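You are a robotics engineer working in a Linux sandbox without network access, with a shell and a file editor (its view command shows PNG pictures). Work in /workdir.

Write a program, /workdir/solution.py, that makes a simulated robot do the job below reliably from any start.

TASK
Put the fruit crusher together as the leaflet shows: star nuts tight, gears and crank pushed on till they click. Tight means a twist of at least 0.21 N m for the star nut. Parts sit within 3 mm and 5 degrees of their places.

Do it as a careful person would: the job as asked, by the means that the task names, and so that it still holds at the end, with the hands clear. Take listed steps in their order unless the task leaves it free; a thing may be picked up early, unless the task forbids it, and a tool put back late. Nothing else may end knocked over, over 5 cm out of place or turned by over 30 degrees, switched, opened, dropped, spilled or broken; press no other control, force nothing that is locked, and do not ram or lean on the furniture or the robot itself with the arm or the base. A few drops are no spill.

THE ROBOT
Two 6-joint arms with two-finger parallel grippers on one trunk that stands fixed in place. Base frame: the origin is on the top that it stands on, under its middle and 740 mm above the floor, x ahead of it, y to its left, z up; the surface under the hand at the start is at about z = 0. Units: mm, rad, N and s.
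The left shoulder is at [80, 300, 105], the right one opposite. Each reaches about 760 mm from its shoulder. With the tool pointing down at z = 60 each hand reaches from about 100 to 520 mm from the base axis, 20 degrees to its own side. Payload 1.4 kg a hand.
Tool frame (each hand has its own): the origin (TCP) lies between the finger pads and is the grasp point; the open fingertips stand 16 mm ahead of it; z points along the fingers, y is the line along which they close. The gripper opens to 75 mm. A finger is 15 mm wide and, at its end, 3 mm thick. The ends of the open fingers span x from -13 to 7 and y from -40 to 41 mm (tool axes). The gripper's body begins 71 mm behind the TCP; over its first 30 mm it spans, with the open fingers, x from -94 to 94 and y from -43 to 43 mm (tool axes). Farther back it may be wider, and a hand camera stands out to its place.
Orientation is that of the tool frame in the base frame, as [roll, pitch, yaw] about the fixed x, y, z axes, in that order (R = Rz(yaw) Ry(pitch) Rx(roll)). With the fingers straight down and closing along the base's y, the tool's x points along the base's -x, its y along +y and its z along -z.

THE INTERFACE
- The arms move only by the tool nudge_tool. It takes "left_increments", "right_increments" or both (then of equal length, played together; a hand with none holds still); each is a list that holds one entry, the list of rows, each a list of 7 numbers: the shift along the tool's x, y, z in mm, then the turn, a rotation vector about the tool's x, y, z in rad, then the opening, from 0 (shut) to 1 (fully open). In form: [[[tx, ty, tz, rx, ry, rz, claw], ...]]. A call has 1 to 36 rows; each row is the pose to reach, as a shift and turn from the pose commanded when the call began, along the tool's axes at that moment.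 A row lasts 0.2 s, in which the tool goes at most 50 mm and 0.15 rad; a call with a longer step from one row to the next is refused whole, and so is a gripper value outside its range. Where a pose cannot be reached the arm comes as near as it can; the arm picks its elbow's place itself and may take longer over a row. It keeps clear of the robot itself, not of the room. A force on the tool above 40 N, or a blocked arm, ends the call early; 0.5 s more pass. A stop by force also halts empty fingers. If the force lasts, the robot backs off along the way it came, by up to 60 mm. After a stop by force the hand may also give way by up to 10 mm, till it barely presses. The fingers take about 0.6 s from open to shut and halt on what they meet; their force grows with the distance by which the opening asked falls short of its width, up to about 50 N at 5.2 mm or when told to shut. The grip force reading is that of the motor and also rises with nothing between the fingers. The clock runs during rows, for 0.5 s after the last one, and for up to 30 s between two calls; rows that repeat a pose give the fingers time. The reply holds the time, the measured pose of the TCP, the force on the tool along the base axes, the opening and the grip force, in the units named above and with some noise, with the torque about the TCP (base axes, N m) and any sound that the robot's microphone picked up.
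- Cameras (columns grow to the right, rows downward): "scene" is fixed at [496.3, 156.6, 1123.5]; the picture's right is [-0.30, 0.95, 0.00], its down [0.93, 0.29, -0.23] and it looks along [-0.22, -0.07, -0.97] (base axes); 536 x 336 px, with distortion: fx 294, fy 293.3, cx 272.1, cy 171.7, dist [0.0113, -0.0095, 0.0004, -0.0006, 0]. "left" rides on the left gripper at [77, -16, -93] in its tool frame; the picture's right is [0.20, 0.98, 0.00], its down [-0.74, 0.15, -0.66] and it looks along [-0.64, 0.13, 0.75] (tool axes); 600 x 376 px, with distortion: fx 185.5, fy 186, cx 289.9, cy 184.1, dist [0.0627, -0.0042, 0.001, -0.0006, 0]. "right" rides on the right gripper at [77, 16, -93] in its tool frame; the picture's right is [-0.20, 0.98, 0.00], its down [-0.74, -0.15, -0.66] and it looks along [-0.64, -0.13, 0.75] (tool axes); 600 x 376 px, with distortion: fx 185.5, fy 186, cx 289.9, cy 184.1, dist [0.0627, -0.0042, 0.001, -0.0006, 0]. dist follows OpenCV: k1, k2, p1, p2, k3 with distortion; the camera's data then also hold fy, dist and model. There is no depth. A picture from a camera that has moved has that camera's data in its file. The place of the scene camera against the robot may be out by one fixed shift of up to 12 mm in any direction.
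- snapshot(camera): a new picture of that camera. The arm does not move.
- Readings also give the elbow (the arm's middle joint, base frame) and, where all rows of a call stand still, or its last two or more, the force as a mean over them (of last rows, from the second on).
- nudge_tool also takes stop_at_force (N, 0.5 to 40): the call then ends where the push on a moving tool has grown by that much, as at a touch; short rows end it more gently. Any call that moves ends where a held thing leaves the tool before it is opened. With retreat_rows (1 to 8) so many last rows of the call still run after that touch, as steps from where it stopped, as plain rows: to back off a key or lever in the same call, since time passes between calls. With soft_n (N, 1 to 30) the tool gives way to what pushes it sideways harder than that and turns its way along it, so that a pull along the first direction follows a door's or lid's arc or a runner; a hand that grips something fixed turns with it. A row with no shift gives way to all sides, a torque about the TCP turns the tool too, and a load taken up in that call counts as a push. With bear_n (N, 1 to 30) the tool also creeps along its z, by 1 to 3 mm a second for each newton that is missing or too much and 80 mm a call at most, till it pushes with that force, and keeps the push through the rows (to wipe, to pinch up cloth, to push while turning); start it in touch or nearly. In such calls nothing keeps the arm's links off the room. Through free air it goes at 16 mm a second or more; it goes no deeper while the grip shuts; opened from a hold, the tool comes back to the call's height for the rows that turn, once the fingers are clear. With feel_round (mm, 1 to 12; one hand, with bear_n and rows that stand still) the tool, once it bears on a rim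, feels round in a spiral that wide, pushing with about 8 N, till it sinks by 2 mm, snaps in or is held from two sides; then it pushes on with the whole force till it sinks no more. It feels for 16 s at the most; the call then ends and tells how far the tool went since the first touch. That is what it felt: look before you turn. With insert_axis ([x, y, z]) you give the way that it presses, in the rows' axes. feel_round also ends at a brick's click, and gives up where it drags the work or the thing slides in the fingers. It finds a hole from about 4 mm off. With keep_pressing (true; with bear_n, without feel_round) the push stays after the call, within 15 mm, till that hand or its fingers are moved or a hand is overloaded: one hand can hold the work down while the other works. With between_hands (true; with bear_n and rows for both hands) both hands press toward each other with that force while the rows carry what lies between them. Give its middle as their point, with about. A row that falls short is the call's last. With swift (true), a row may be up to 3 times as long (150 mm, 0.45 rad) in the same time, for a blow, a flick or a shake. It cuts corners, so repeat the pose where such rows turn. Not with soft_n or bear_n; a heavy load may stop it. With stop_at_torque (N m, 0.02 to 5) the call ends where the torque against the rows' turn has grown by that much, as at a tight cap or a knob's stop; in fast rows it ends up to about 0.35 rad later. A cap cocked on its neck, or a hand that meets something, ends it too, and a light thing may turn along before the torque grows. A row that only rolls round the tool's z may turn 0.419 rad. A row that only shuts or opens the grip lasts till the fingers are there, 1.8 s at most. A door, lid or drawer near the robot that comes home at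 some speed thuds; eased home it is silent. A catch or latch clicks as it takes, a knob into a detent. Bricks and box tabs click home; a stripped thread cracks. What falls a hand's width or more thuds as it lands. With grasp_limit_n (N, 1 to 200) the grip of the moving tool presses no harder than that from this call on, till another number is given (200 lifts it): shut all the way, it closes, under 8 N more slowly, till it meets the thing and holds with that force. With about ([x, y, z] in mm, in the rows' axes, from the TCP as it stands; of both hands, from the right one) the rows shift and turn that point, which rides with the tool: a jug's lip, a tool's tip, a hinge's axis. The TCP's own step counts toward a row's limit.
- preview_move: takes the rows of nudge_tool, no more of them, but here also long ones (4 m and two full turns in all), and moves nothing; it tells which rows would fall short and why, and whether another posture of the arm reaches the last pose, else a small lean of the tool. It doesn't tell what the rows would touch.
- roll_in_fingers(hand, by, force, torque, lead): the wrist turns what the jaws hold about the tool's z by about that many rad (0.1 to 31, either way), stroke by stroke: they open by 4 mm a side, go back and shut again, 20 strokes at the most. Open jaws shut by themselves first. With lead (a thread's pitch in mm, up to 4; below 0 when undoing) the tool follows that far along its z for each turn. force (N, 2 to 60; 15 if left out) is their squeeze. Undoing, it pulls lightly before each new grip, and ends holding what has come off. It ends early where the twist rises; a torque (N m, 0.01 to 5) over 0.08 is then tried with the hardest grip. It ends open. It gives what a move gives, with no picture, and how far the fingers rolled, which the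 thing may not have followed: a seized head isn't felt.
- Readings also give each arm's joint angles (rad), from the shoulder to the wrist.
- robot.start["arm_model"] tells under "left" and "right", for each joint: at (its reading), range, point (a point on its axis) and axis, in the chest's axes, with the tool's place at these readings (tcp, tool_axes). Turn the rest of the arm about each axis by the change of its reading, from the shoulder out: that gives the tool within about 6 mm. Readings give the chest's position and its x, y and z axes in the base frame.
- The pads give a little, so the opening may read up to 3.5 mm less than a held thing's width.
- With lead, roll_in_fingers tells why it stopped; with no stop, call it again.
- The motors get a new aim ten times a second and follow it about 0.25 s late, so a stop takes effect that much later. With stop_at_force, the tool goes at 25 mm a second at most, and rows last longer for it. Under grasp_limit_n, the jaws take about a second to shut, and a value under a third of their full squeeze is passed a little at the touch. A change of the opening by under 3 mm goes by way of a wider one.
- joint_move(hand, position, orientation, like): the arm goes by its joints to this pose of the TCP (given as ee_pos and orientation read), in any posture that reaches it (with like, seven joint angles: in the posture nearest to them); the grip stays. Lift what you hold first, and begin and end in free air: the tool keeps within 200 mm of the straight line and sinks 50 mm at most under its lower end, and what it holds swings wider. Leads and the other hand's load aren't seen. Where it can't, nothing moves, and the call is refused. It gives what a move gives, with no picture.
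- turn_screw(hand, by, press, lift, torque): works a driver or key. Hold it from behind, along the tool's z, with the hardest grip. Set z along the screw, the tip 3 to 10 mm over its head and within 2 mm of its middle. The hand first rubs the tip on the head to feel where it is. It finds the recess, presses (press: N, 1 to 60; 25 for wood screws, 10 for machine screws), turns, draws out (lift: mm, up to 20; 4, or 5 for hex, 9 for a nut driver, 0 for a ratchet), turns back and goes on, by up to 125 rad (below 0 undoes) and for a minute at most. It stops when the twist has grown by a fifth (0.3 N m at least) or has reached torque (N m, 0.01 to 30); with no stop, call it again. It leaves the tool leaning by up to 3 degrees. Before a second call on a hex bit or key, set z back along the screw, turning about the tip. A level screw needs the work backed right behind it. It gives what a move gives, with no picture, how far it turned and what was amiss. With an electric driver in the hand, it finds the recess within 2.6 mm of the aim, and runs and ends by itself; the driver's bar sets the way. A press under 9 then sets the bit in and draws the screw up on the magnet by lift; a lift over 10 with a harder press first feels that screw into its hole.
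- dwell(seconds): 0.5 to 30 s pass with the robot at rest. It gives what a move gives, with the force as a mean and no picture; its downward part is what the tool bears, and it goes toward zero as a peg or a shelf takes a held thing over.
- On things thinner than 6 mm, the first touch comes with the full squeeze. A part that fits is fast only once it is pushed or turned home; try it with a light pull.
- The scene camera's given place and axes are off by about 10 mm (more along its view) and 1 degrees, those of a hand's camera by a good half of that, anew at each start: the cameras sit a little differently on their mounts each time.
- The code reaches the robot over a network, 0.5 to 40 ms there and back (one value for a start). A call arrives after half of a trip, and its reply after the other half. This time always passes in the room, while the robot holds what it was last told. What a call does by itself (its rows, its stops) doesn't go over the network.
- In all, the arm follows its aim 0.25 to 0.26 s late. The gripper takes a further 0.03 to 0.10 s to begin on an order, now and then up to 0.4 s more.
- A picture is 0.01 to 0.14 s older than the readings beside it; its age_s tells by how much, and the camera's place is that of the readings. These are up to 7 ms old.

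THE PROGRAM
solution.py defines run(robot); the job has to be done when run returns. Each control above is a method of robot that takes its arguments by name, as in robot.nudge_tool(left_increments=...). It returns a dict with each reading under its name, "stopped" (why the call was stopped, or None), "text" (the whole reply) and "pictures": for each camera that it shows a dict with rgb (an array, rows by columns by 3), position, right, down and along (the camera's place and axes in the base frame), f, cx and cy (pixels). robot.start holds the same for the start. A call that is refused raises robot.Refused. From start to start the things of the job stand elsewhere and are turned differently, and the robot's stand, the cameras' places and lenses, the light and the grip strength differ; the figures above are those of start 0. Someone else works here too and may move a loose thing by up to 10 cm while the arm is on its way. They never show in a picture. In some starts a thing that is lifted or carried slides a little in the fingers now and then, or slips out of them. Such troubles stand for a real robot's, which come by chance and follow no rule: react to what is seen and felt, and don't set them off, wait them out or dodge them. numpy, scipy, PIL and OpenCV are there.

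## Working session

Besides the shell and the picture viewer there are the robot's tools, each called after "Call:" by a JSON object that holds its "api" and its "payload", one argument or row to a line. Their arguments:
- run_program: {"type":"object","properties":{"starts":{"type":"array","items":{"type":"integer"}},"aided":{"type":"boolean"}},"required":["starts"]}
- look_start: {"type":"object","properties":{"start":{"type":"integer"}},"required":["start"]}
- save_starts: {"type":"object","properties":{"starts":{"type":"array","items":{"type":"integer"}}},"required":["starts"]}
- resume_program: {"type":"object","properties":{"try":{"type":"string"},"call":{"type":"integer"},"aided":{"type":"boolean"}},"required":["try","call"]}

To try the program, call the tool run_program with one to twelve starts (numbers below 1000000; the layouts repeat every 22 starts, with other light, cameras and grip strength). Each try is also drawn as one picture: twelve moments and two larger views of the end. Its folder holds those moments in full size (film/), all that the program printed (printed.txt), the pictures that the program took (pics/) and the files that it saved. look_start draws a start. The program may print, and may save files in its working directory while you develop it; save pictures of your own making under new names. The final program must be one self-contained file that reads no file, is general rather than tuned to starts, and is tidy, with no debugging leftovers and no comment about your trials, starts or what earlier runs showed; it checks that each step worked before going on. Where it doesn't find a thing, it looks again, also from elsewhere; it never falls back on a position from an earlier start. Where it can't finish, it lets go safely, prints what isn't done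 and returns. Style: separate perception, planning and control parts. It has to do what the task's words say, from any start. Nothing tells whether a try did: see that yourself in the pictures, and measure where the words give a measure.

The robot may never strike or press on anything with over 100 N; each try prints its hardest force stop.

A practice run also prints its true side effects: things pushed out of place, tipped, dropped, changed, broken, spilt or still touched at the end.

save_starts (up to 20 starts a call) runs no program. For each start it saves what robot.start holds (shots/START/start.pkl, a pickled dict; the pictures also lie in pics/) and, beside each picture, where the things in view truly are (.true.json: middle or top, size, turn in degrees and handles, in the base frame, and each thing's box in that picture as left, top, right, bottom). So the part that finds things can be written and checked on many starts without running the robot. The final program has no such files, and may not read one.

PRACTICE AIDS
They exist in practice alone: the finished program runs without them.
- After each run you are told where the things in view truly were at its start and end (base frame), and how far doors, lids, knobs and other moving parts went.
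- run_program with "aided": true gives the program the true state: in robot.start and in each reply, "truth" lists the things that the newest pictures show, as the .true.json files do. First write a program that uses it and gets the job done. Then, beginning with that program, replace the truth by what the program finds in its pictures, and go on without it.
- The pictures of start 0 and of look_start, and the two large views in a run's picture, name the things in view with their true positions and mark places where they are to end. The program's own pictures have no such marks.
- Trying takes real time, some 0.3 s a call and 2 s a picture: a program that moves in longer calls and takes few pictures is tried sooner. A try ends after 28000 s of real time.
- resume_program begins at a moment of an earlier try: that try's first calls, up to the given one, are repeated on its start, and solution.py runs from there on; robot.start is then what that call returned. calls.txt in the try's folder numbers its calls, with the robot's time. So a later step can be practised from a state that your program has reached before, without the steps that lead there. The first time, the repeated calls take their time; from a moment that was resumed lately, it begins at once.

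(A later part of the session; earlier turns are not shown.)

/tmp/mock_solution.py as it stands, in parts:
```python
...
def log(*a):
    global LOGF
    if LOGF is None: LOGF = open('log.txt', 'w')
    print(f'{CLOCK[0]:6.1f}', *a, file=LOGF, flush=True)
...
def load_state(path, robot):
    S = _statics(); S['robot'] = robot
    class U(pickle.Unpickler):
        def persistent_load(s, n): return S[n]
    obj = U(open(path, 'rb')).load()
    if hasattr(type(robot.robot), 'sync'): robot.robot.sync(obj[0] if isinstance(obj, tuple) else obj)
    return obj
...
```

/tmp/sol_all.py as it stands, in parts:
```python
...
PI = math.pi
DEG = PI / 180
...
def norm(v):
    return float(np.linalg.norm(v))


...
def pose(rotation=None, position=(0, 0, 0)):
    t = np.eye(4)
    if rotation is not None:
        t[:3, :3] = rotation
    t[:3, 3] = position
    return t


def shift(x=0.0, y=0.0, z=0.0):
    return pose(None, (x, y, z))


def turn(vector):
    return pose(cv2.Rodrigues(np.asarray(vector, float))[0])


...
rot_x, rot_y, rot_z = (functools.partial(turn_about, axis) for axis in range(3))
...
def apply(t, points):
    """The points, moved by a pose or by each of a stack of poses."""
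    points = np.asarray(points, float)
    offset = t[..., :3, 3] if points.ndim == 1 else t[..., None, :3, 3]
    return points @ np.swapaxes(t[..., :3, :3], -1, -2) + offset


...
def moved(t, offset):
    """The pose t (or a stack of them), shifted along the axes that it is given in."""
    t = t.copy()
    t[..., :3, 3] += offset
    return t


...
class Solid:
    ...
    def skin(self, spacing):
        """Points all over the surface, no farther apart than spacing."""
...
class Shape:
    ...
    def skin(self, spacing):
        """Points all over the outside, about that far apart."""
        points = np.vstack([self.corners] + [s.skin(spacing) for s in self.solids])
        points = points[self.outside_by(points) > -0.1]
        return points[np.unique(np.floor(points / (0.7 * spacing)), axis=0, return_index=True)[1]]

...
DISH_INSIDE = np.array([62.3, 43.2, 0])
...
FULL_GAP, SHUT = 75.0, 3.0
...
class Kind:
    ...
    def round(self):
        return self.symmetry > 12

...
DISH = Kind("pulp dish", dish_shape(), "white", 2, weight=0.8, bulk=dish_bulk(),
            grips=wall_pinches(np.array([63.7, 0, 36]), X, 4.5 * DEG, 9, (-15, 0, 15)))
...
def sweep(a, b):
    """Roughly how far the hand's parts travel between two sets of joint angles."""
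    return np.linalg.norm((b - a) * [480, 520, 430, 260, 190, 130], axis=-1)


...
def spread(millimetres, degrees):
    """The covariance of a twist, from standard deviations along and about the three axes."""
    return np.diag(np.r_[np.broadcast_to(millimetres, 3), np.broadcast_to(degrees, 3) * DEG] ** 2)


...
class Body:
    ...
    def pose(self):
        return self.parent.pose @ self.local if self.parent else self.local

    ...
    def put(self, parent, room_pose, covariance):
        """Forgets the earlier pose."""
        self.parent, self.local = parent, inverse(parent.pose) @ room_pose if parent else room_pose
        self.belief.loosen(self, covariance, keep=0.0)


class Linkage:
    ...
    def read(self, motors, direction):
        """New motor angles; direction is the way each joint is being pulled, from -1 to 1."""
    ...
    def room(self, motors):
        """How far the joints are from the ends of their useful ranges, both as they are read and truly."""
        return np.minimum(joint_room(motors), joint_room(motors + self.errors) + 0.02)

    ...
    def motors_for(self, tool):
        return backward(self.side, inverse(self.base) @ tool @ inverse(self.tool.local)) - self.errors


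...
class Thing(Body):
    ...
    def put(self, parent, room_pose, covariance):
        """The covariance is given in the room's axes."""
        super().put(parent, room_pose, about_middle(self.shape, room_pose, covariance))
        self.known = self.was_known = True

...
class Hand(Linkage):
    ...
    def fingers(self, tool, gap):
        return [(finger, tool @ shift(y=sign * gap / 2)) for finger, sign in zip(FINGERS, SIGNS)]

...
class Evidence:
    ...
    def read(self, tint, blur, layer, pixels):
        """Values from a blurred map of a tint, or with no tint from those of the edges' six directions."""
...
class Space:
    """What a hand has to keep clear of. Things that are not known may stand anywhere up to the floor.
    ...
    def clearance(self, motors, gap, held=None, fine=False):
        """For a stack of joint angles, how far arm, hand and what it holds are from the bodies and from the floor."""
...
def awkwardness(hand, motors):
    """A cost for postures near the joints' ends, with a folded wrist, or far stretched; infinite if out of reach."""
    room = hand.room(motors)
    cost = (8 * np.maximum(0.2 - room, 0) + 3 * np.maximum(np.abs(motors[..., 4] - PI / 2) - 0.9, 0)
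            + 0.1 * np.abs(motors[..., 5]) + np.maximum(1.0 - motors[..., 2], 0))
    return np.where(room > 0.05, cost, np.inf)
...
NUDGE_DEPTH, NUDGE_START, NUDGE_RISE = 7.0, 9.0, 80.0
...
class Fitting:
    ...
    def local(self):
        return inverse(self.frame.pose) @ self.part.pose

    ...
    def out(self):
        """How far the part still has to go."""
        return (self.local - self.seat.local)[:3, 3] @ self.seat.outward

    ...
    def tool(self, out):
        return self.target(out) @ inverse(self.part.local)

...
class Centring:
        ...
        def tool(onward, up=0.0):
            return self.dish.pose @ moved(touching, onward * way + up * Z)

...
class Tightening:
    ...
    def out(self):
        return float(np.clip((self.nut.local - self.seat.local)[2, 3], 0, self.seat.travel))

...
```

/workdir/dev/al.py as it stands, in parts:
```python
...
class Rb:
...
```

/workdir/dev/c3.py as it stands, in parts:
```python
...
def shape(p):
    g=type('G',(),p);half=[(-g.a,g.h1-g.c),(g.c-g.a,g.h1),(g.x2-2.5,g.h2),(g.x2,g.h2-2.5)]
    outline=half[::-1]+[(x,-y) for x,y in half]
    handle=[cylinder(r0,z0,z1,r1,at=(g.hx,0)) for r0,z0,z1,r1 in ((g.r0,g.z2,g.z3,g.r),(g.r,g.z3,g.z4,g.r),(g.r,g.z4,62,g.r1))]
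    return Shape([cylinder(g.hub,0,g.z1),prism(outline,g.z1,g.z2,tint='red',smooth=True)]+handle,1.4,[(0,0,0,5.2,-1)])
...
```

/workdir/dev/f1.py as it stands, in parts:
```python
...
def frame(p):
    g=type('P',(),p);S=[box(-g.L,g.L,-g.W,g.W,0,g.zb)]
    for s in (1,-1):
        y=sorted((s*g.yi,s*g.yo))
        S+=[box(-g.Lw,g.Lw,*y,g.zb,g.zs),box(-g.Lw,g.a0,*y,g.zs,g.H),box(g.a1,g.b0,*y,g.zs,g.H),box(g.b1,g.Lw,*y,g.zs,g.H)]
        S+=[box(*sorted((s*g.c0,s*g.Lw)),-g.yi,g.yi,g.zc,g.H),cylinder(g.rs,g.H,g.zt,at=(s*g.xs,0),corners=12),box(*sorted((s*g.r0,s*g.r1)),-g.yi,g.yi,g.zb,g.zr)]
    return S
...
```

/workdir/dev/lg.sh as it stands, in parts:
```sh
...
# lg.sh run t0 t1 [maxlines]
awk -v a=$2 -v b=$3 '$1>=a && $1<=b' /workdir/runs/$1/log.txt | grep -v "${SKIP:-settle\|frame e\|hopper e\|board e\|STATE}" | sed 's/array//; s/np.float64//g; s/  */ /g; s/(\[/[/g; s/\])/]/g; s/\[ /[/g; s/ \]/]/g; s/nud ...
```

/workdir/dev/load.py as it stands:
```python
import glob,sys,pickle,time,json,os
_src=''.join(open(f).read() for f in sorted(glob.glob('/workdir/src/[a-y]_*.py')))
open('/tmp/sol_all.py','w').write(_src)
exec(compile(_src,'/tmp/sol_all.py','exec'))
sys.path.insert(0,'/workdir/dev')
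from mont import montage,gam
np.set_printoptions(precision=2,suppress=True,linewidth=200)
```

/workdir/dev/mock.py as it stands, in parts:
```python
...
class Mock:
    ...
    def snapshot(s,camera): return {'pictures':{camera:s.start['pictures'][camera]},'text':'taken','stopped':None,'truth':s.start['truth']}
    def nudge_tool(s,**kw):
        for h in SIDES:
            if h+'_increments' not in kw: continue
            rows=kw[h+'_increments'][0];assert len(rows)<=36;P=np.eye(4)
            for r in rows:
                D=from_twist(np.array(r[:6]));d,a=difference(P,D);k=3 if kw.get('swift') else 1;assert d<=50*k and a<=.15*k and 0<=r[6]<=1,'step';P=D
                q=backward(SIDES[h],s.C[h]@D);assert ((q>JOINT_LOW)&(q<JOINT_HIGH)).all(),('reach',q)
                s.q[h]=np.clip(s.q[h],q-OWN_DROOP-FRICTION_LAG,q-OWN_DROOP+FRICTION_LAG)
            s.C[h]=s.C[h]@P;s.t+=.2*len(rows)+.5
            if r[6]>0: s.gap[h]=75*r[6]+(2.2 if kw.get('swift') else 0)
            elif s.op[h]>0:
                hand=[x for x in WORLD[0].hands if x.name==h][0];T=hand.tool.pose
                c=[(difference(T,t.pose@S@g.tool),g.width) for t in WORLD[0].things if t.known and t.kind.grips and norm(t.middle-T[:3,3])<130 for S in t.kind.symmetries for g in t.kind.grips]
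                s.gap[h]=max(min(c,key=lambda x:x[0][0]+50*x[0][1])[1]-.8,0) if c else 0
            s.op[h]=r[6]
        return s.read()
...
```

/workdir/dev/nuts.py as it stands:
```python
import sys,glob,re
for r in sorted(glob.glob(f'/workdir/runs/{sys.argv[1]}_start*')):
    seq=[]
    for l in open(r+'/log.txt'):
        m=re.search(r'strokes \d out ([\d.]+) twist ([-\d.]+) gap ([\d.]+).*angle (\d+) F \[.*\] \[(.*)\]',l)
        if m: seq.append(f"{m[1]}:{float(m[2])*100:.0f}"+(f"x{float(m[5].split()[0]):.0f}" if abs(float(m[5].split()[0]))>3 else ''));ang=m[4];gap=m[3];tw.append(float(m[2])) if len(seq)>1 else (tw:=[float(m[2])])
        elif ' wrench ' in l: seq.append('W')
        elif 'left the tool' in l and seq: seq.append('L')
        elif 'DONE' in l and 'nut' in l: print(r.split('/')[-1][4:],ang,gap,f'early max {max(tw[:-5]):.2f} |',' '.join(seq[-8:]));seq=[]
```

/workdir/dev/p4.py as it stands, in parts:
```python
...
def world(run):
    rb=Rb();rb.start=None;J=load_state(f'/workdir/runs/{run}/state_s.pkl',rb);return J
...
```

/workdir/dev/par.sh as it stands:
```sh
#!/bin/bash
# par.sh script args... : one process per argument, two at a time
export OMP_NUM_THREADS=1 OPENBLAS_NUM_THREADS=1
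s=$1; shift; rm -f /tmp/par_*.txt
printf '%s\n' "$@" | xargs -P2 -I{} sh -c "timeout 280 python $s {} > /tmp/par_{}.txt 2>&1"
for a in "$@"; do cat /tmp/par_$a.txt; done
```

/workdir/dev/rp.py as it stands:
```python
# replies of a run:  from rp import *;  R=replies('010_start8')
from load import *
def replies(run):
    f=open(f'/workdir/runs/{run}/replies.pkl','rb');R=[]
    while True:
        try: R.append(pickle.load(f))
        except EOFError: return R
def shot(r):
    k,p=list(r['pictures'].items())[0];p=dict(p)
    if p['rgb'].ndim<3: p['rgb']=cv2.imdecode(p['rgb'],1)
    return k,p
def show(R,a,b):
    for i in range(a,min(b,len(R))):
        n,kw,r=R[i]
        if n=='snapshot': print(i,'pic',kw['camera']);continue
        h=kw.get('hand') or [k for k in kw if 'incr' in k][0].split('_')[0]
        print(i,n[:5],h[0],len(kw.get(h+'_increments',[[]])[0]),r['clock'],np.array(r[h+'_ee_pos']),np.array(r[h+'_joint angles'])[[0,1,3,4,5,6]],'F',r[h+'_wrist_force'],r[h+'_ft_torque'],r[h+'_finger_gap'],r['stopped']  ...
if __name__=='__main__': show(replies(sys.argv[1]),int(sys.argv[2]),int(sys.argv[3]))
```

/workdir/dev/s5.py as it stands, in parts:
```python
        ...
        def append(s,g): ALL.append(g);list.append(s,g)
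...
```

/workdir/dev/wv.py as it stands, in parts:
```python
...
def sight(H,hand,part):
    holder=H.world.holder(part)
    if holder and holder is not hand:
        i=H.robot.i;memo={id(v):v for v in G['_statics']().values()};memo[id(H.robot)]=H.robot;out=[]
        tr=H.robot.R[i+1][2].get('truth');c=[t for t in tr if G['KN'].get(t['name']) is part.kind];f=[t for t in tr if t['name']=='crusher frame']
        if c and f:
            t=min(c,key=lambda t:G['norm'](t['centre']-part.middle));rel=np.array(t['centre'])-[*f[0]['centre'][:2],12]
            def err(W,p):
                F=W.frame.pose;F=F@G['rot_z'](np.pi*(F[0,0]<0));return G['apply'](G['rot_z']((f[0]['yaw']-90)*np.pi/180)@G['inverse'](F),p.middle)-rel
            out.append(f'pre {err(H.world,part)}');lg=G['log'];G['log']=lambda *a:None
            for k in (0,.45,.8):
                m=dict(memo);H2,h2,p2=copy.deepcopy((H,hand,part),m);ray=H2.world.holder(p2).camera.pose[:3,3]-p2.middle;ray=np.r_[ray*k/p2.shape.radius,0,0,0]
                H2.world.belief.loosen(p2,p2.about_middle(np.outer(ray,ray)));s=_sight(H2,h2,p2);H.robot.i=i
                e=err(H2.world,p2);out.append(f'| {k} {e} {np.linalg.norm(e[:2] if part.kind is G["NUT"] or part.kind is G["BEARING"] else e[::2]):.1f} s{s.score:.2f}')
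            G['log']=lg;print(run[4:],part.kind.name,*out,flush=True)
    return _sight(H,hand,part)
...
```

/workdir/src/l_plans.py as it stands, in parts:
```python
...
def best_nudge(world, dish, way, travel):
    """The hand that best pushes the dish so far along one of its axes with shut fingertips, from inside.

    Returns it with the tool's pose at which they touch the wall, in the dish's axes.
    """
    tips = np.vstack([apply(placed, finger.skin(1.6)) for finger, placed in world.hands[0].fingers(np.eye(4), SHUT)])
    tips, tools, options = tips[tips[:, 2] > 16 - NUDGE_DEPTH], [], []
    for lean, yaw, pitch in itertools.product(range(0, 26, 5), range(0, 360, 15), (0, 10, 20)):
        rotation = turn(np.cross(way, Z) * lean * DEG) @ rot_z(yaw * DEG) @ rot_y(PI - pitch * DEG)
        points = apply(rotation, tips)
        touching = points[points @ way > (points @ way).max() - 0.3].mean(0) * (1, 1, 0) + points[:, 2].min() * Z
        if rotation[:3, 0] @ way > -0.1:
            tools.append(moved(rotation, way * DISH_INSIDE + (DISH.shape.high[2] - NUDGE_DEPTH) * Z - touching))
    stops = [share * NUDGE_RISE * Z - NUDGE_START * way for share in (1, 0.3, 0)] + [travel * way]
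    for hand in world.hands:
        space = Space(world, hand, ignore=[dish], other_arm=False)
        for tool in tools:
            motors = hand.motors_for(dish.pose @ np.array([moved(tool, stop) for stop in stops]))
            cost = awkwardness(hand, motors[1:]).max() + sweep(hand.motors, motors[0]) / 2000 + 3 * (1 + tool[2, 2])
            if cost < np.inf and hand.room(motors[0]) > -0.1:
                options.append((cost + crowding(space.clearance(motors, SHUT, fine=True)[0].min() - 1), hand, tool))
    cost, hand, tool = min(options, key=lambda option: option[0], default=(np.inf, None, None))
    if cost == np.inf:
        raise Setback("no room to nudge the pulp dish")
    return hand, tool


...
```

```bash
cd /workdir/dev; export OMP_NUM_THREADS=1 OPENBLAS_NUM_THREADS=1; cat p7.py; python nuts.py 024 | cut -c1-200; grep -n "DISH_INSIDE" ../src/*.py | head -2; grep -n "def frame_shape" -A24 ../src/c_models.py; grep -n "def dish_shape" -A10 ../src/c_models.py;  grep -n "def palm_shape" -A14 ../src/c_models.py
```

```text
from al import *
import time
for run in sys.argv[1:]:
    rb=Rb();rb.start=None;J=load_state(f'/workdir/runs/022_start{run}/state_s.pkl',rb);W=J.world
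    d=J.parts[0];d.put(W.frame,W.frame.pose@J.seats[0].local,spread(1,1));print(run,W.frame.middle)
    for way in (X,-X,Y,-Y):
        t=time.time()
        try:
            d.put(W.frame,W.frame.pose@J.seats[0].local@shift(*-3*way),spread(1,1));h,T=best_nudge(W,d,way,3);A=d.pose@T;m=h.motors_for(A);print('  ',way,h.name,A[:3,2].round(2).tolist(),A[:3,0].round(2).tolist(),T[:3,3],round(Space(W,h,ignore=[d],other_arm=False).clearance(m[None],SHUT,fine=True)[0][0],1),m,round(time.time()-t,1))
        except Setback as e: print('  ',way,e)
    for h in W.hands:
        m=view_for(Space(W,h,other_arm=False),d,d.middle,(180,260),lambda v:12*np.arccos(v[:,2]));c=h.tool_at(m)@h.camera.local;print('  view',h.name,c[:3,3]-d.middle,c[:3,2])
start28 105 28.1 early max 0.12 | 5.1:7 4.5:6 3.9:8 3.3:5 2.7:7 2.1:12 1.6:30x5 W
start28 60 28.1 early max 0.14 | 3.7:3 3.2:10 2.7:12 2.2:9 1.7:6 1.2:4x4 0.7:38 W
start31 65 28.3 early max 0.12 | 2.1:7 1.7:11 1.3:1 1.0:10 0.6:10 0.3:4 0.0:30 W
start31 60 27.3 early max 0.10 | 3.9:4 3.4:10 2.9:8 2.4:11 1.9:11 1.4:5 1.4:23x-10 W
start33 100 28.7 early max 0.19 | 2.5:12 1.9:20 1.4:29 W 0.8:35 W 0.2:33 W
start33 60 28.5 early max 0.12 | 2.7:5 2.2:5 1.7:5 1.2:17 0.7:24 W 0.2:25 W
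start40 105 28.3 early max 0.13 | 3.8:13 3.3:8 2.7:12 2.1:14 1.5:28 W 0.9:22x4 W
start40 70 28.1 early max 0.13 | 3.2:11 2.8:9 2.4:7 2.0:7 1.6:9 L 1.6:-10x-9 W
start44 60 28.6 early max 0.15 | 2.3:6 1.8:15 1.3:6 0.8:4 0.3:10 0.0:18 0.0:24 W
start44 30 28.4 early max 0.15 | 3.3:10 3.0:5 2.8:12 2.5:8 2.3:5 2.0:10 1.8:30x-3 W
start46 95 28.9 early max 0.22 | 2.6:11 2.1:19 1.6:31 W 1.0:33 W 0.5:41 W
start46 95 28.7 early max 0.10 | 1.9:7 1.4:3 0.8:8 0.3:7 0.0:4 0.0:9 0.0:34 W
start47 90 28.8 early max 0.16 | 3.8:9 3.3:9 2.8:14 2.3:11 1.8:30 W 1.3:52 W
start47 40 28.8 early max 0.15 | 4.4:4 4.0:7 3.7:8 3.4:8 3.0:12 2.7:17 2.4:35 W
start48 50 28.6 early max 0.12 | 1.1:3 0.7:3 0.3:3 0.0:2 0.0:32x-3 W 0.0:25 W
start48 35 28.3 early max 0.17 | 4.3:15 4.0:9 3.7:12 3.4:9 3.2:12 2.9:7 2.6:25 W
start54 50 28.5 early max 0.08 | 2.4:6 1.9:6 1.5:9 1.1:8 0.7:5 0.3:4 0.0:42 W
start54 40 28.6 early max 0.14 | 4.4:11 4.0:8 3.7:10 3.4:9 3.0:10 2.7:9 2.4:51 W
start60 60 28.4 early max 0.11 | 1.7:5 1.2:6 0.7:5 0.2:11 0.0:21 W 0.0:22 W
start60 55 28.6 early max 0.20 | W 3.5:7 3.0:11 2.6:9 2.1:14 1.6:13 1.2:24 W
../src/c_models.py:10:DISH_INSIDE = np.array([62.3, 43.2, 0])
../src/l_plans.py:286:            tools.append(moved(rotation, way * DISH_INSIDE + (DISH.shape.high[2] - NUDGE_DEPTH) * Z - touching))
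18:def frame_shape():
19-    """x runs along the frame, y toward the side of the gears."""
20-    solids = [box(-108, 108, -75, 75, 0, 7, tint="green")]
21-    for s in SIGNS:
22-        y = span(s, 50.3, 62)
23-        solids += [box(-105.3, 105.3, *y, 7, SLOT_FLOOR, tint="green"),
24-                   box(*span(s, 85, 105.3), -50.3, 50.3, 94, WALL_TOP, tint="green"),
25-                   box(*span(s, 68.5, 72.5), -50.3, 50.3, 7, 13, tint="green"),
26-                   cylinder(3.15, WALL_TOP, STUD_TOP, at=(s * STUD_X, 0), corners=12)]
27-        solids += [box(*x, *y, SLOT_FLOOR, WALL_TOP, tint="green")
28-                   for x in ((-105.3, -32.65), (-11.35, 11.35), (32.65, 105.3))]
29-    return Shape(solids, 3.0)
30-
31-
32-def board_shape():
33-    """The origin lies in the middle of the top. The far edge does not stand out from the table's rim."""
34-    shape = Shape([box(-165, 165, -430, 430, -BOARD_TOP, 0, tint="board")], 8.0)
35-    shape.edges = shape.edges[shape.edges.points[:, 0] < 160]
36-    return shape
37-
38-
39-def dish_shape():
40-    solids = walls(rounded(59.7, 40, 3.5), rounded(62.2, 42.5, 6), 0, 36, rounded(62.5, 43.5, 3.5),
41-                   rounded(65, 46, 6), tint="white", smooth=True)
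42-    return Shape(solids + [prism(rounded(59.7, 40, 3.5), 0, 2.5, tint="white", smooth=True, crispness=0.2)], 2.5)
39:def dish_shape():
40-    solids = walls(rounded(59.7, 40, 3.5), rounded(62.2, 42.5, 6), 0, 36, rounded(62.5, 43.5, 3.5),
41-                   rounded(65, 46, 6), tint="white", smooth=True)
42-    return Shape(solids + [prism(rounded(59.7, 40, 3.5), 0, 2.5, tint="white", smooth=True, crispness=0.2)], 2.5)
43-
44-
45-def dish_bulk():
46-    return Shape([prism(rounded(62.2, 42.5, 6), 0, 36, rounded(65, 46, 6))], 2.5)
47-
48-
49-def bearing_shape():
126:def palm_shape():
127-    """A block, with a rounded bar at the root of the fingers on either side."""
128-    solids = [box(-94, 6, -46, 46, -100, -71), box(-76, 6, -40, 40, -71, -66),
129-              cylinder(34, -170, -100, at=(-44, 0), corners=8)]
130-    for middle in (-83, -5):
131-        cuts = [[(middle + x, y, z - 68) for x, z in circle(radius, 8)] for y, radius in ((-39, 9), (-26, 20), (26, 20), (39, 9))]
132-        solids += [Solid(a, b) for a, b in zip(cuts, cuts[1:])]
133-    return Shape(solids, 5.0)
134-
135-
136-def camera_shape(side):
137-    stalk = Solid([(-12, y, z) for y, z in rectangle(-5, 5, -120, -110)],
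138-                  [(80, y - 16 * side, z) for y, z in rectangle(-5, 5, -113, -103)])
139-    return Shape([stalk, cylinder(21, -122, -80, at=(85, -17 * side), corners=8)], 4.0)
140-
```

```bash
cd /workdir/dev; export OMP_NUM_THREADS=1 OPENBLAS_NUM_THREADS=1; cat nuts.py; grep -ih "heard" ../runs/02[234]_*/log.txt | sed 's/.*heard/heard/' | sort | uniq -c | sort -rn | head; cat > w7.py <<'E'
# the last wrench of each nut: torque readings
from rp import *
import re
for d in sorted(glob.glob(f'/workdir/runs/{sys.argv[1]}_*')):
    L=open(d+'/log.txt').read().split('\n');R=None
    for i,l in enumerate(L):
        if 'DONE' in l and 'nut' in l:
            w=[x for x in L[:i] if ' wrench ' in x][-1];t=float(w.split()[0]);R=R or replies(d.split('/')[-1])
            rs=[(kw,r) for n,kw,r in R[1:] if n=='nudge_tool' and r['clock']<=t+.01][-5:];h=[k for k in rs[-1][0] if 'incr' in k][0].split('_')[0]
            print(d[-2:],h[0],' | '.join(f"g{r[h+'_finger_gap']:.1f}/{r[h+'_grip_force']:.0f} T{r[h+'_ft_torque'][2]:.2f} F{norm(r[h+'_wrist_force']):.0f} y{r[h+'_orientation'][2]/DEG:.1f}" for kw,r in rs[1:]))
E
python w7.py 024
```

```text
import sys,glob,re
for r in sorted(glob.glob(f'/workdir/runs/{sys.argv[1]}_start*')):
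    seq=[]
    for l in open(r+'/log.txt'):
        m=re.search(r'strokes \d out ([\d.]+) twist ([-\d.]+) gap ([\d.]+).*angle (\d+) F \[.*\] \[(.*)\]',l)
        if m: seq.append(f"{m[1]}:{float(m[2])*100:.0f}"+(f"x{float(m[5].split()[0]):.0f}" if abs(float(m[5].split()[0]))>3 else ''));ang=m[4];gap=m[3];tw.append(float(m[2])) if len(seq)>1 else (tw:=[float(m[2])])
        elif ' wrench ' in l: seq.append('W')
        elif 'left the tool' in l and seq: seq.append('L')
        elif 'DONE' in l and 'nut' in l: print(r.split('/')[-1][4:],ang,gap,f'early max {max(tw[:-5]):.2f} |',' '.join(seq[-8:]));seq=[]
     78 heard: snap
28 l g28.1/52 T-0.01 F3 y-176.0 | g28.1/52 T0.39 F5 y-178.1 | g28.1/52 T0.51 F4 y-179.5 | g28.1/52 T-0.06 F4 y-179.3
28 l g28.1/52 T-0.03 F2 y-161.9 | g28.1/52 T0.50 F1 y-163.6 | g28.1/52 T0.60 F3 y-164.8 | g28.1/52 T-0.06 F1 y-164.6
31 l g28.0/57 T-0.11 F2 y48.3 | g28.0/57 T0.46 F4 y46.7 | g28.0/57 T0.56 F3 y45.7 | g28.0/57 T0.00 F1 y46.0
31 l g37.4/0 T0.04 F8 y-165.5 | g28.0/57 T0.07 F7 y-165.5 | g28.0/57 T0.51 F2 y-166.9 | g28.0/57 T0.01 F10 y-166.7
33 l g28.1/51 T-0.03 F2 y-174.5 | g28.1/51 T0.37 F3 y-176.1 | g28.1/51 T0.48 F3 y-177.0 | g28.1/52 T-0.01 F3 y-176.8
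33 l g28.1/50 T0.00 F4 y-160.5 | g28.1/51 T0.48 F4 y-162.5 | g28.1/51 T0.56 F6 y-163.6 | g28.1/51 T-0.06 F5 y-163.4
40 l g27.9/56 T-0.04 F1 y-177.9 | g27.9/56 T0.32 F4 y180.0 | g27.9/56 T0.59 F3 y178.5 | g27.9/56 T0.10 F4 y178.7
40 l g38.0/0 T-0.07 F2 y-160.9 | g27.8/56 T-0.05 F2 y-161.0 | g27.8/56 T0.55 F4 y-163.1 | g27.8/56 T-0.04 F1 y-162.9
44 l g28.1/50 T0.00 F5 y43.9 | g28.1/50 T0.40 F3 y42.2 | g28.1/49 T0.58 F6 y41.0 | g28.1/50 T-0.02 F2 y41.3
44 l g28.3/50 T0.43 F8 y171.7 | g28.3/50 T0.47 F3 y169.8 | g28.3/50 T0.56 F5 y168.1 | g28.3/50 T-0.02 F5 y168.4
46 l g37.8/0 T0.05 F4 y-170.7 | g28.1/57 T0.09 F2 y-170.8 | g28.1/57 T0.49 F6 y-172.6 | g28.1/57 T-0.06 F3 y-172.6
46 l g27.9/57 T0.01 F5 y-149.2 | g27.9/57 T0.47 F5 y-151.3 | g27.9/58 T0.58 F3 y-152.8 | g27.9/57 T-0.04 F5 y-152.5
47 l g28.0/54 T0.06 F3 y170.0 | g28.0/54 T0.39 F4 y168.7 | g28.0/54 T0.50 F3 y167.6 | g28.0/54 T0.06 F1 y167.9
47 l g28.0/54 T0.02 F1 y-169.8 | g28.0/53 T0.48 F2 y-171.6 | g28.0/54 T0.53 F2 y-173.1 | g28.0/54 T-0.06 F12 y-172.9
48 r g28.1/60 T0.04 F4 y-9.6 | g28.1/60 T0.49 F2 y-11.2 | g28.1/60 T0.57 F3 y-12.1 | g28.1/61 T-0.03 F1 y-11.8
48 r g28.1/60 T0.41 F8 y-158.8 | g28.1/60 T0.47 F4 y-160.5 | g28.1/60 T0.51 F5 y-162.2 | g28.1/60 T0.01 F2 y-162.0
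54 r g37.5/0 T0.06 F1 y-11.0 | g28.0/61 T-0.01 F3 y-11.1 | g28.0/60 T0.53 F4 y-12.8 | g28.0/60 T-0.04 F1 y-12.4
54 r g37.6/0 T-0.05 F2 y-158.9 | g28.1/60 T-0.02 F1 y-158.9 | g28.2/60 T0.55 F8 y-160.4 | g28.2/60 T-0.01 F0 y-160.1
60 r g28.1/51 T0.42 F6 y-8.6 | g28.1/51 T0.44 F6 y-9.9 | g28.1/51 T0.51 F5 y-11.2 | g28.1/51 T-0.02 F1 y-11.0
60 r g28.1/51 T0.07 F3 y-161.1 | g28.1/51 T0.39 F4 y-163.7 | g28.1/52 T0.50 F1 y-165.8 | g28.1/51 T0.02 F5 y-165.6
```

```bash
cd /workdir/dev; export OMP_NUM_THREADS=1 OPENBLAS_NUM_THREADS=1; cat > p11.py <<'E'
from al import *
run=sys.argv[1]
rb=Rb();rb.start=None;J=load_state(f'/workdir/runs/024_start{run}/state_s.pkl',rb);W=world=J.world
dish=J.parts[0];print(run,W.frame.middle,W.frame.pose[0,0])
for way in (Y,-Y,X,-X):
  for off in ((-1.5,),(1.5,)):
    travel=2;dish.put(W.frame,W.frame.pose@J.seats[0].local@shift(*-travel*way+off[0]*np.cross(Z,way)),spread(1,1))
    tips = np.vstack([apply(placed, finger.skin(1.6)) for finger, placed in world.hands[0].fingers(np.eye(4), SHUT)])
    tips, tools, options = tips[tips[:, 2] > 16 - NUDGE_DEPTH], [], []
    for lean, yaw, pitch in itertools.product(range(0, 26, 5), range(0, 360, 15), (0, 10, 20)):
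        rotation = turn(np.cross(way, Z) * lean * DEG) @ rot_z(yaw * DEG) @ rot_y(PI - pitch * DEG)
        points = apply(rotation, tips)
        touching = points[points @ way > (points @ way).max() - 0.3].mean(0) * (1, 1, 0) + points[:, 2].min() * Z
        if rotation[:3, 0] @ way > -0.1:
            tools.append((moved(rotation, way * DISH_INSIDE + (DISH.shape.high[2] - NUDGE_DEPTH) * Z - touching),lean,yaw,pitch))
    stops = [share * NUDGE_RISE * Z - NUDGE_START * way for share in (1, 0.3, 0)] + [travel * way]
    for hand in world.hands:
        space = Space(world, hand, ignore=[dish], other_arm=False)
        for tool,*par in tools:
            motors = hand.motors_for(dish.pose @ np.array([moved(tool, stop) for stop in stops]))
            cost = awkwardness(hand, motors[1:]).max() + sweep(hand.motors, motors[0]) / 2000 + 3 * (1 + tool[2, 2])
            if cost < np.inf and hand.room(motors[0]) > -0.1:
                c=space.clearance(motors, SHUT, fine=True)[0];options.append((c.min(),c.argmin(),hand.name[0],par,round(cost,1)))
    options.sort(key=lambda o:-o[0]);print(' ',way,off,len(options),' '.join(f"{o[0]:.1f}@{o[1]}{o[2]}{o[3]}c{o[4]}" for o in options[:4]))
E
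./par.sh p11.py 56 36
```

```text
56 [294.1  13.8  70.3] 0.9999970110753811
  [0. 1. 0.] (-1.5,) 193 1.5@3r[15, 345, 10]c0.6 0.4@2r[20, 345, 20]c0.8 -0.4@3l[5, 270, 10]c0.2 -0.4@3l[15, 270, 20]c0.2
  [0. 1. 0.] (1.5,) 194 1.5@3r[15, 345, 10]c0.6 1.1@2r[20, 345, 20]c0.8 0.1@3r[15, 345, 20]c0.7 -0.1@3l[20, 315, 20]c0.2
  [-0. -1. -0.] (-1.5,) 202 1.5@3l[15, 15, 10]c0.3 1.1@2l[20, 15, 20]c0.5 0.1@3l[15, 15, 20]c0.5 -0.1@3l[20, 45, 20]c0.4
  [-0. -1. -0.] (1.5,) 200 1.5@3l[15, 15, 10]c0.3 0.4@2l[20, 15, 20]c0.5 -0.4@3r[5, 90, 10]c0.5 -0.4@3r[15, 90, 20]c0.5
  [1. 0. 0.] (-1.5,) 193 8.4@2r[15, 90, 20]c0.7 6.8@3l[10, 270, 20]c0.4 6.8@3r[10, 90, 20]c0.7 6.7@2l[15, 255, 20]c0.5
  [1. 0. 0.] (1.5,) 194 8.4@2l[15, 270, 20]c0.5 6.8@3l[10, 270, 20]c0.4 6.8@3r[10, 90, 20]c0.7 6.7@2r[15, 105, 20]c0.7
  [-1. -0. -0.] (-1.5,) 252 9.8@2l[0, 0, 0]c0.2 9.8@2l[10, 0, 10]c0.2 9.8@2l[20, 0, 20]c0.2 9.8@2r[0, 0, 0]c0.5
  [-1. -0. -0.] (1.5,) 254 9.8@2l[0, 0, 0]c0.2 9.8@2l[10, 0, 10]c0.2 9.8@2l[20, 0, 20]c0.2 9.8@2r[0, 0, 0]c0.5
36 [283.4 108.5  70.8] 0.9999849787065103
  [0. 1. 0.] (-1.5,) 223 1.5@3r[15, 345, 10]c0.7 0.4@2r[20, 345, 20]c0.9 -0.4@3l[5, 270, 10]c0.4 -0.4@3l[15, 270, 20]c0.4
  [0. 1. 0.] (1.5,) 225 1.5@3r[15, 345, 10]c0.7 1.1@2r[20, 345, 20]c0.9 0.1@3r[15, 345, 20]c0.8 -0.1@3l[20, 315, 20]c0.4
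  [-0. -1. -0.] (-1.5,) 137 1.5@3l[15, 15, 10]c0.5 1.1@2l[20, 15, 20]c0.7 0.1@3l[15, 15, 20]c0.7 -0.1@3l[20, 45, 20]c0.6
  [-0. -1. -0.] (1.5,) 138 1.5@3l[15, 15, 10]c0.5 0.4@2l[20, 15, 20]c0.7 -0.6@2l[20, 45, 20]c0.6 -0.9@2l[20, 30, 20]c0.6
  [1. 0. 0.] (-1.5,) 137 8.4@2r[15, 90, 20]c0.8 6.8@3l[10, 270, 20]c0.6 6.8@3r[10, 90, 20]c0.8 6.7@2l[15, 255, 20]c0.6
  [1. 0. 0.] (1.5,) 132 8.4@2l[15, 270, 20]c0.7 6.8@3l[10, 270, 20]c0.6 6.8@3r[10, 90, 20]c0.8 6.7@2r[15, 105, 20]c0.8
  [-1. -0. -0.] (-1.5,) 224 9.8@2l[0, 0, 0]c0.4 9.8@2l[10, 0, 10]c0.4 9.8@2l[20, 0, 20]c0.4 9.5@3l[5, 0, 10]c0.4
  [-1. -0. -0.] (1.5,) 223 9.8@2l[0, 0, 0]c0.4 9.8@2l[10, 0, 10]c0.4 9.8@2l[20, 0, 20]c0.4 9.5@3l[5, 0, 10]c0.4
```

```bash
cd /workdir/dev; export OMP_NUM_THREADS=1 OPENBLAS_NUM_THREADS=1; grep "measure\|NUDGE\|DONE 0" ../runs/023_start17/log.txt | tr -s ' ' | cut -c1-170; cat > w8.py <<'E'
# the dish against the frame over time
from rp import *
for d in sorted(glob.glob(f'/workdir/runs/{sys.argv[1]}*')):
    R=replies(d.split('/')[-1]);last=None;out=[];t=0
    for n,kw,r in R[1:]:
        t=r.get('clock',t);T={x['name']:x for x in r.get('truth') or []}
        if 'pulp dish' in T and 'crusher frame' in T and T['pulp dish']['centre'][2]==38:
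            v=tuple(int(x) for x in (np.array(T['pulp dish']['centre'])-T['crusher frame']['centre'])[:2])+(int(T['crusher frame']['centre'][1]),)
            if v!=last: out.append(f"{t:.0f}:{v}".replace(' ',''));last=v
    print(d[-7:],*out)
E
python w8.py 023_start17; python w8.py 024
```

```text
 172.9 measure at [-4.8 -2.5 6.7] [-0.2 -0.2 0.1] (array([-5., -3., 26.]), 90.0, 0) [([290.0, 10.0], 90.0)]
 172.9 NUDGE right [ 1. 0. -0.] z [ 0.2 0.3 -0.9] x [ 0.1 -0.9 -0.3] cpu72
 205.6 measure at [ 1. -2.8 6.7] [-0.2 -0.4 0.9] (array([ 1., -3., 26.]), 91.0, 0) [([290.0, 10.0], 90.0)]
 205.6 NUDGE left [-0. 1. 0.] z [-0. 0. -1.] x [-0. 1. 0.] cpu74
 235.7 measure at [ 1. -2.8 6.7] [-0.2 -0.5 0.9] (array([ 1., -3., 26.]), 91.0, 0) [([290.0, 10.0], 90.0)]
 235.7 NUDGE left [-0. 1. 0.] z [-0. 0. -1.] x [-0. 1. 0.] cpu76
 272.2 measure at [ 1. -2.8 6.7] [-0.2 -0.5 0.9] (array([ 1., -3., 26.]), 91.0, 0) [([290.0, 10.0], 90.0)]
 272.2 NUDGE left [-0. 1. 0.] z [-0. 0. -1.] x [-0. 1. 0.] cpu79
 309.1 measure at [ 1. -2.8 6.7] [-0.2 -0.6 0.9] (array([ 1., -3., 26.]), 91.0, 0) [([290.0, 10.0], 90.0)]
 320.9 measure at [ 1. -2.8 6.7] [-0.2 -0.6 0.9] (array([ 1., -3., 26.]), 91.0, 0) [([290.0, 10.0], 90.0)]
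 320.9 NUDGE left [-0. 1. 0.] z [-0. 0. -1.] x [-0. 1. 0.] cpu82
 350.8 measure at [ 1. -2.8 6.7] [-0.2 -0.7 0.9] (array([ 1., -3., 26.]), 91.0, 0) [([290.0, 10.0], 90.0)]
 350.8 NUDGE left [-0. 1. 0.] z [-0. 0. -1.] x [-0. 1. 0.] cpu84
 387.6 measure at [ 1. -2.8 6.7] [-0.2 -0.7 0.9] (array([ 1., -3., 26.]), 91.0, 0) [([290.0, 10.0], 90.0)]
 387.6 NUDGE left [-0. 1. 0.] z [-0. 0. -1.] x [-0. 1. 0.] cpu87
 424.4 measure at [ 1. -2.8 6.7] [-0.2 -0.7 0.9] (array([ 1., -3., 26.]), 91.0, 0) [([290.0, 10.0], 90.0)]
 424.4 NUDGE left [-0. 1. 0.] z [-0. 0. -1.] x [-0. 1. 0.] cpu89
 461.1 measure at [ 1. -2.8 6.7] [-0.2 -0.7 0.9] (array([ 1., -3., 26.]), 91.0, 0) [([290.0, 10.0], 90.0)]
 461.1 DONE 0 pulp dish [-1. 2.8 -0.3 -0.2 -0.7 0.9] (array([ 1., -3., 26.]), 91.0, 0) [([290.0, 10.0], 90.0)]
start17 155:(-5,-3,10) 187:(-4,-3,10) 188:(1,-3,10)
start28 160:(1,-1,110)
start31 231:(-1,-1,60) 778:(-1,0,60) 906:(0,0,60) 963:(-1,0,60)
start33 224:(2,2,110) 256:(2,1,110) 257:(2,-1,110) 297:(-1,-1,110) 298:(-2,-1,110) 332:(-1,-1,110) 334:(1,-1,110)
start36 200:(-1,2,110)
start40 205:(-2,1,110) 239:(-1,1,110) 482:(0,1,110) 554:(-1,1,110) 649:(0,1,110) 849:(-1,1,110) 852:(0,1,110)
start44 152:(1,0,10) 801:(1,1,10) 1135:(1,0,10)
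start46 211:(0,0,110) 1028:(0,-1,110) 1082:(-1,-1,110) 1201:(-1,0,110)
start47 192:(-1,-1,60) 223:(0,-1,60) 225:(1,0,60) 1068:(0,0,60)
start48 194:(-1,-2,-40) 228:(-1,0,-40) 228:(-1,1,-40) 262:(0,1,-40) 265:(1,1,-40) 728:(0,1,-40) 733:(0,2,-40) 766:(0,1,-40)
start54 193:(1,-1,-40) 1191:(1,-2,-40) 1205:(1,-1,-41) 1293:(1,-2,-41) 1294:(1,-1,-41) 1302:(1,-2,-41) 1304:(1,-1,-42)
start56 182:(2,1,10) 218:(0,1,10) 219:(-1,1,10)
start60 170:(0,0,-40)
```

```bash
cd /workdir/dev; export OMP_NUM_THREADS=1 OPENBLAS_NUM_THREADS=1; sed -e 's/itertools.product(range(0, 26, 5), range(0, 360, 15), (0, 10, 20))/itertools.product(np.arange(0, 26, 2.5), np.arange(0, 360, 7.5), (0, 5, 10, 15, 20))/; s/for way in (Y,-Y,X,-X)/for way in (-Y,)/; s/((-1.5,),(1.5,))/((0,),)/; s/options\[:4\]/options[:12]/; s/np.float64//' p11.py > p12.py; time python p12.py 56 | sed 's/np.float64//g'
```

```text
56 [294.1  13.8  70.3] 0.9999970110753811
  [-0. -1. -0.] (0,) 1215 3.9@2l[(17.5), (7.5), 15]c0.4 3.6@2l[(20.0), (7.5), 15]c0.5 2.6@2l[(17.5), (7.5), 10]c0.4 2.2@3l[(17.5), (15.0), 15]c0.4 2.1@3l[(15.0), (7.5), 10]c0.3 2.0@2l[(20.0), (15.0), 15]c0.5 1.8@3l[(20.0), (22.5), 20]c0.5 1.6@3l[(15.0), (7.5), 15]c0.4 1.5@2l[(17.5), (22.5), 15]c0.4 1.5@2r[(17.5), (22.5), 15]c0.6 1.5@3l[(15.0), (15.0), 10]c0.3 1.4@2l[(20.0), (7.5), 10]c0.4
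real	0m6.903s
user	0m6.792s
sys	0m0.079s
```

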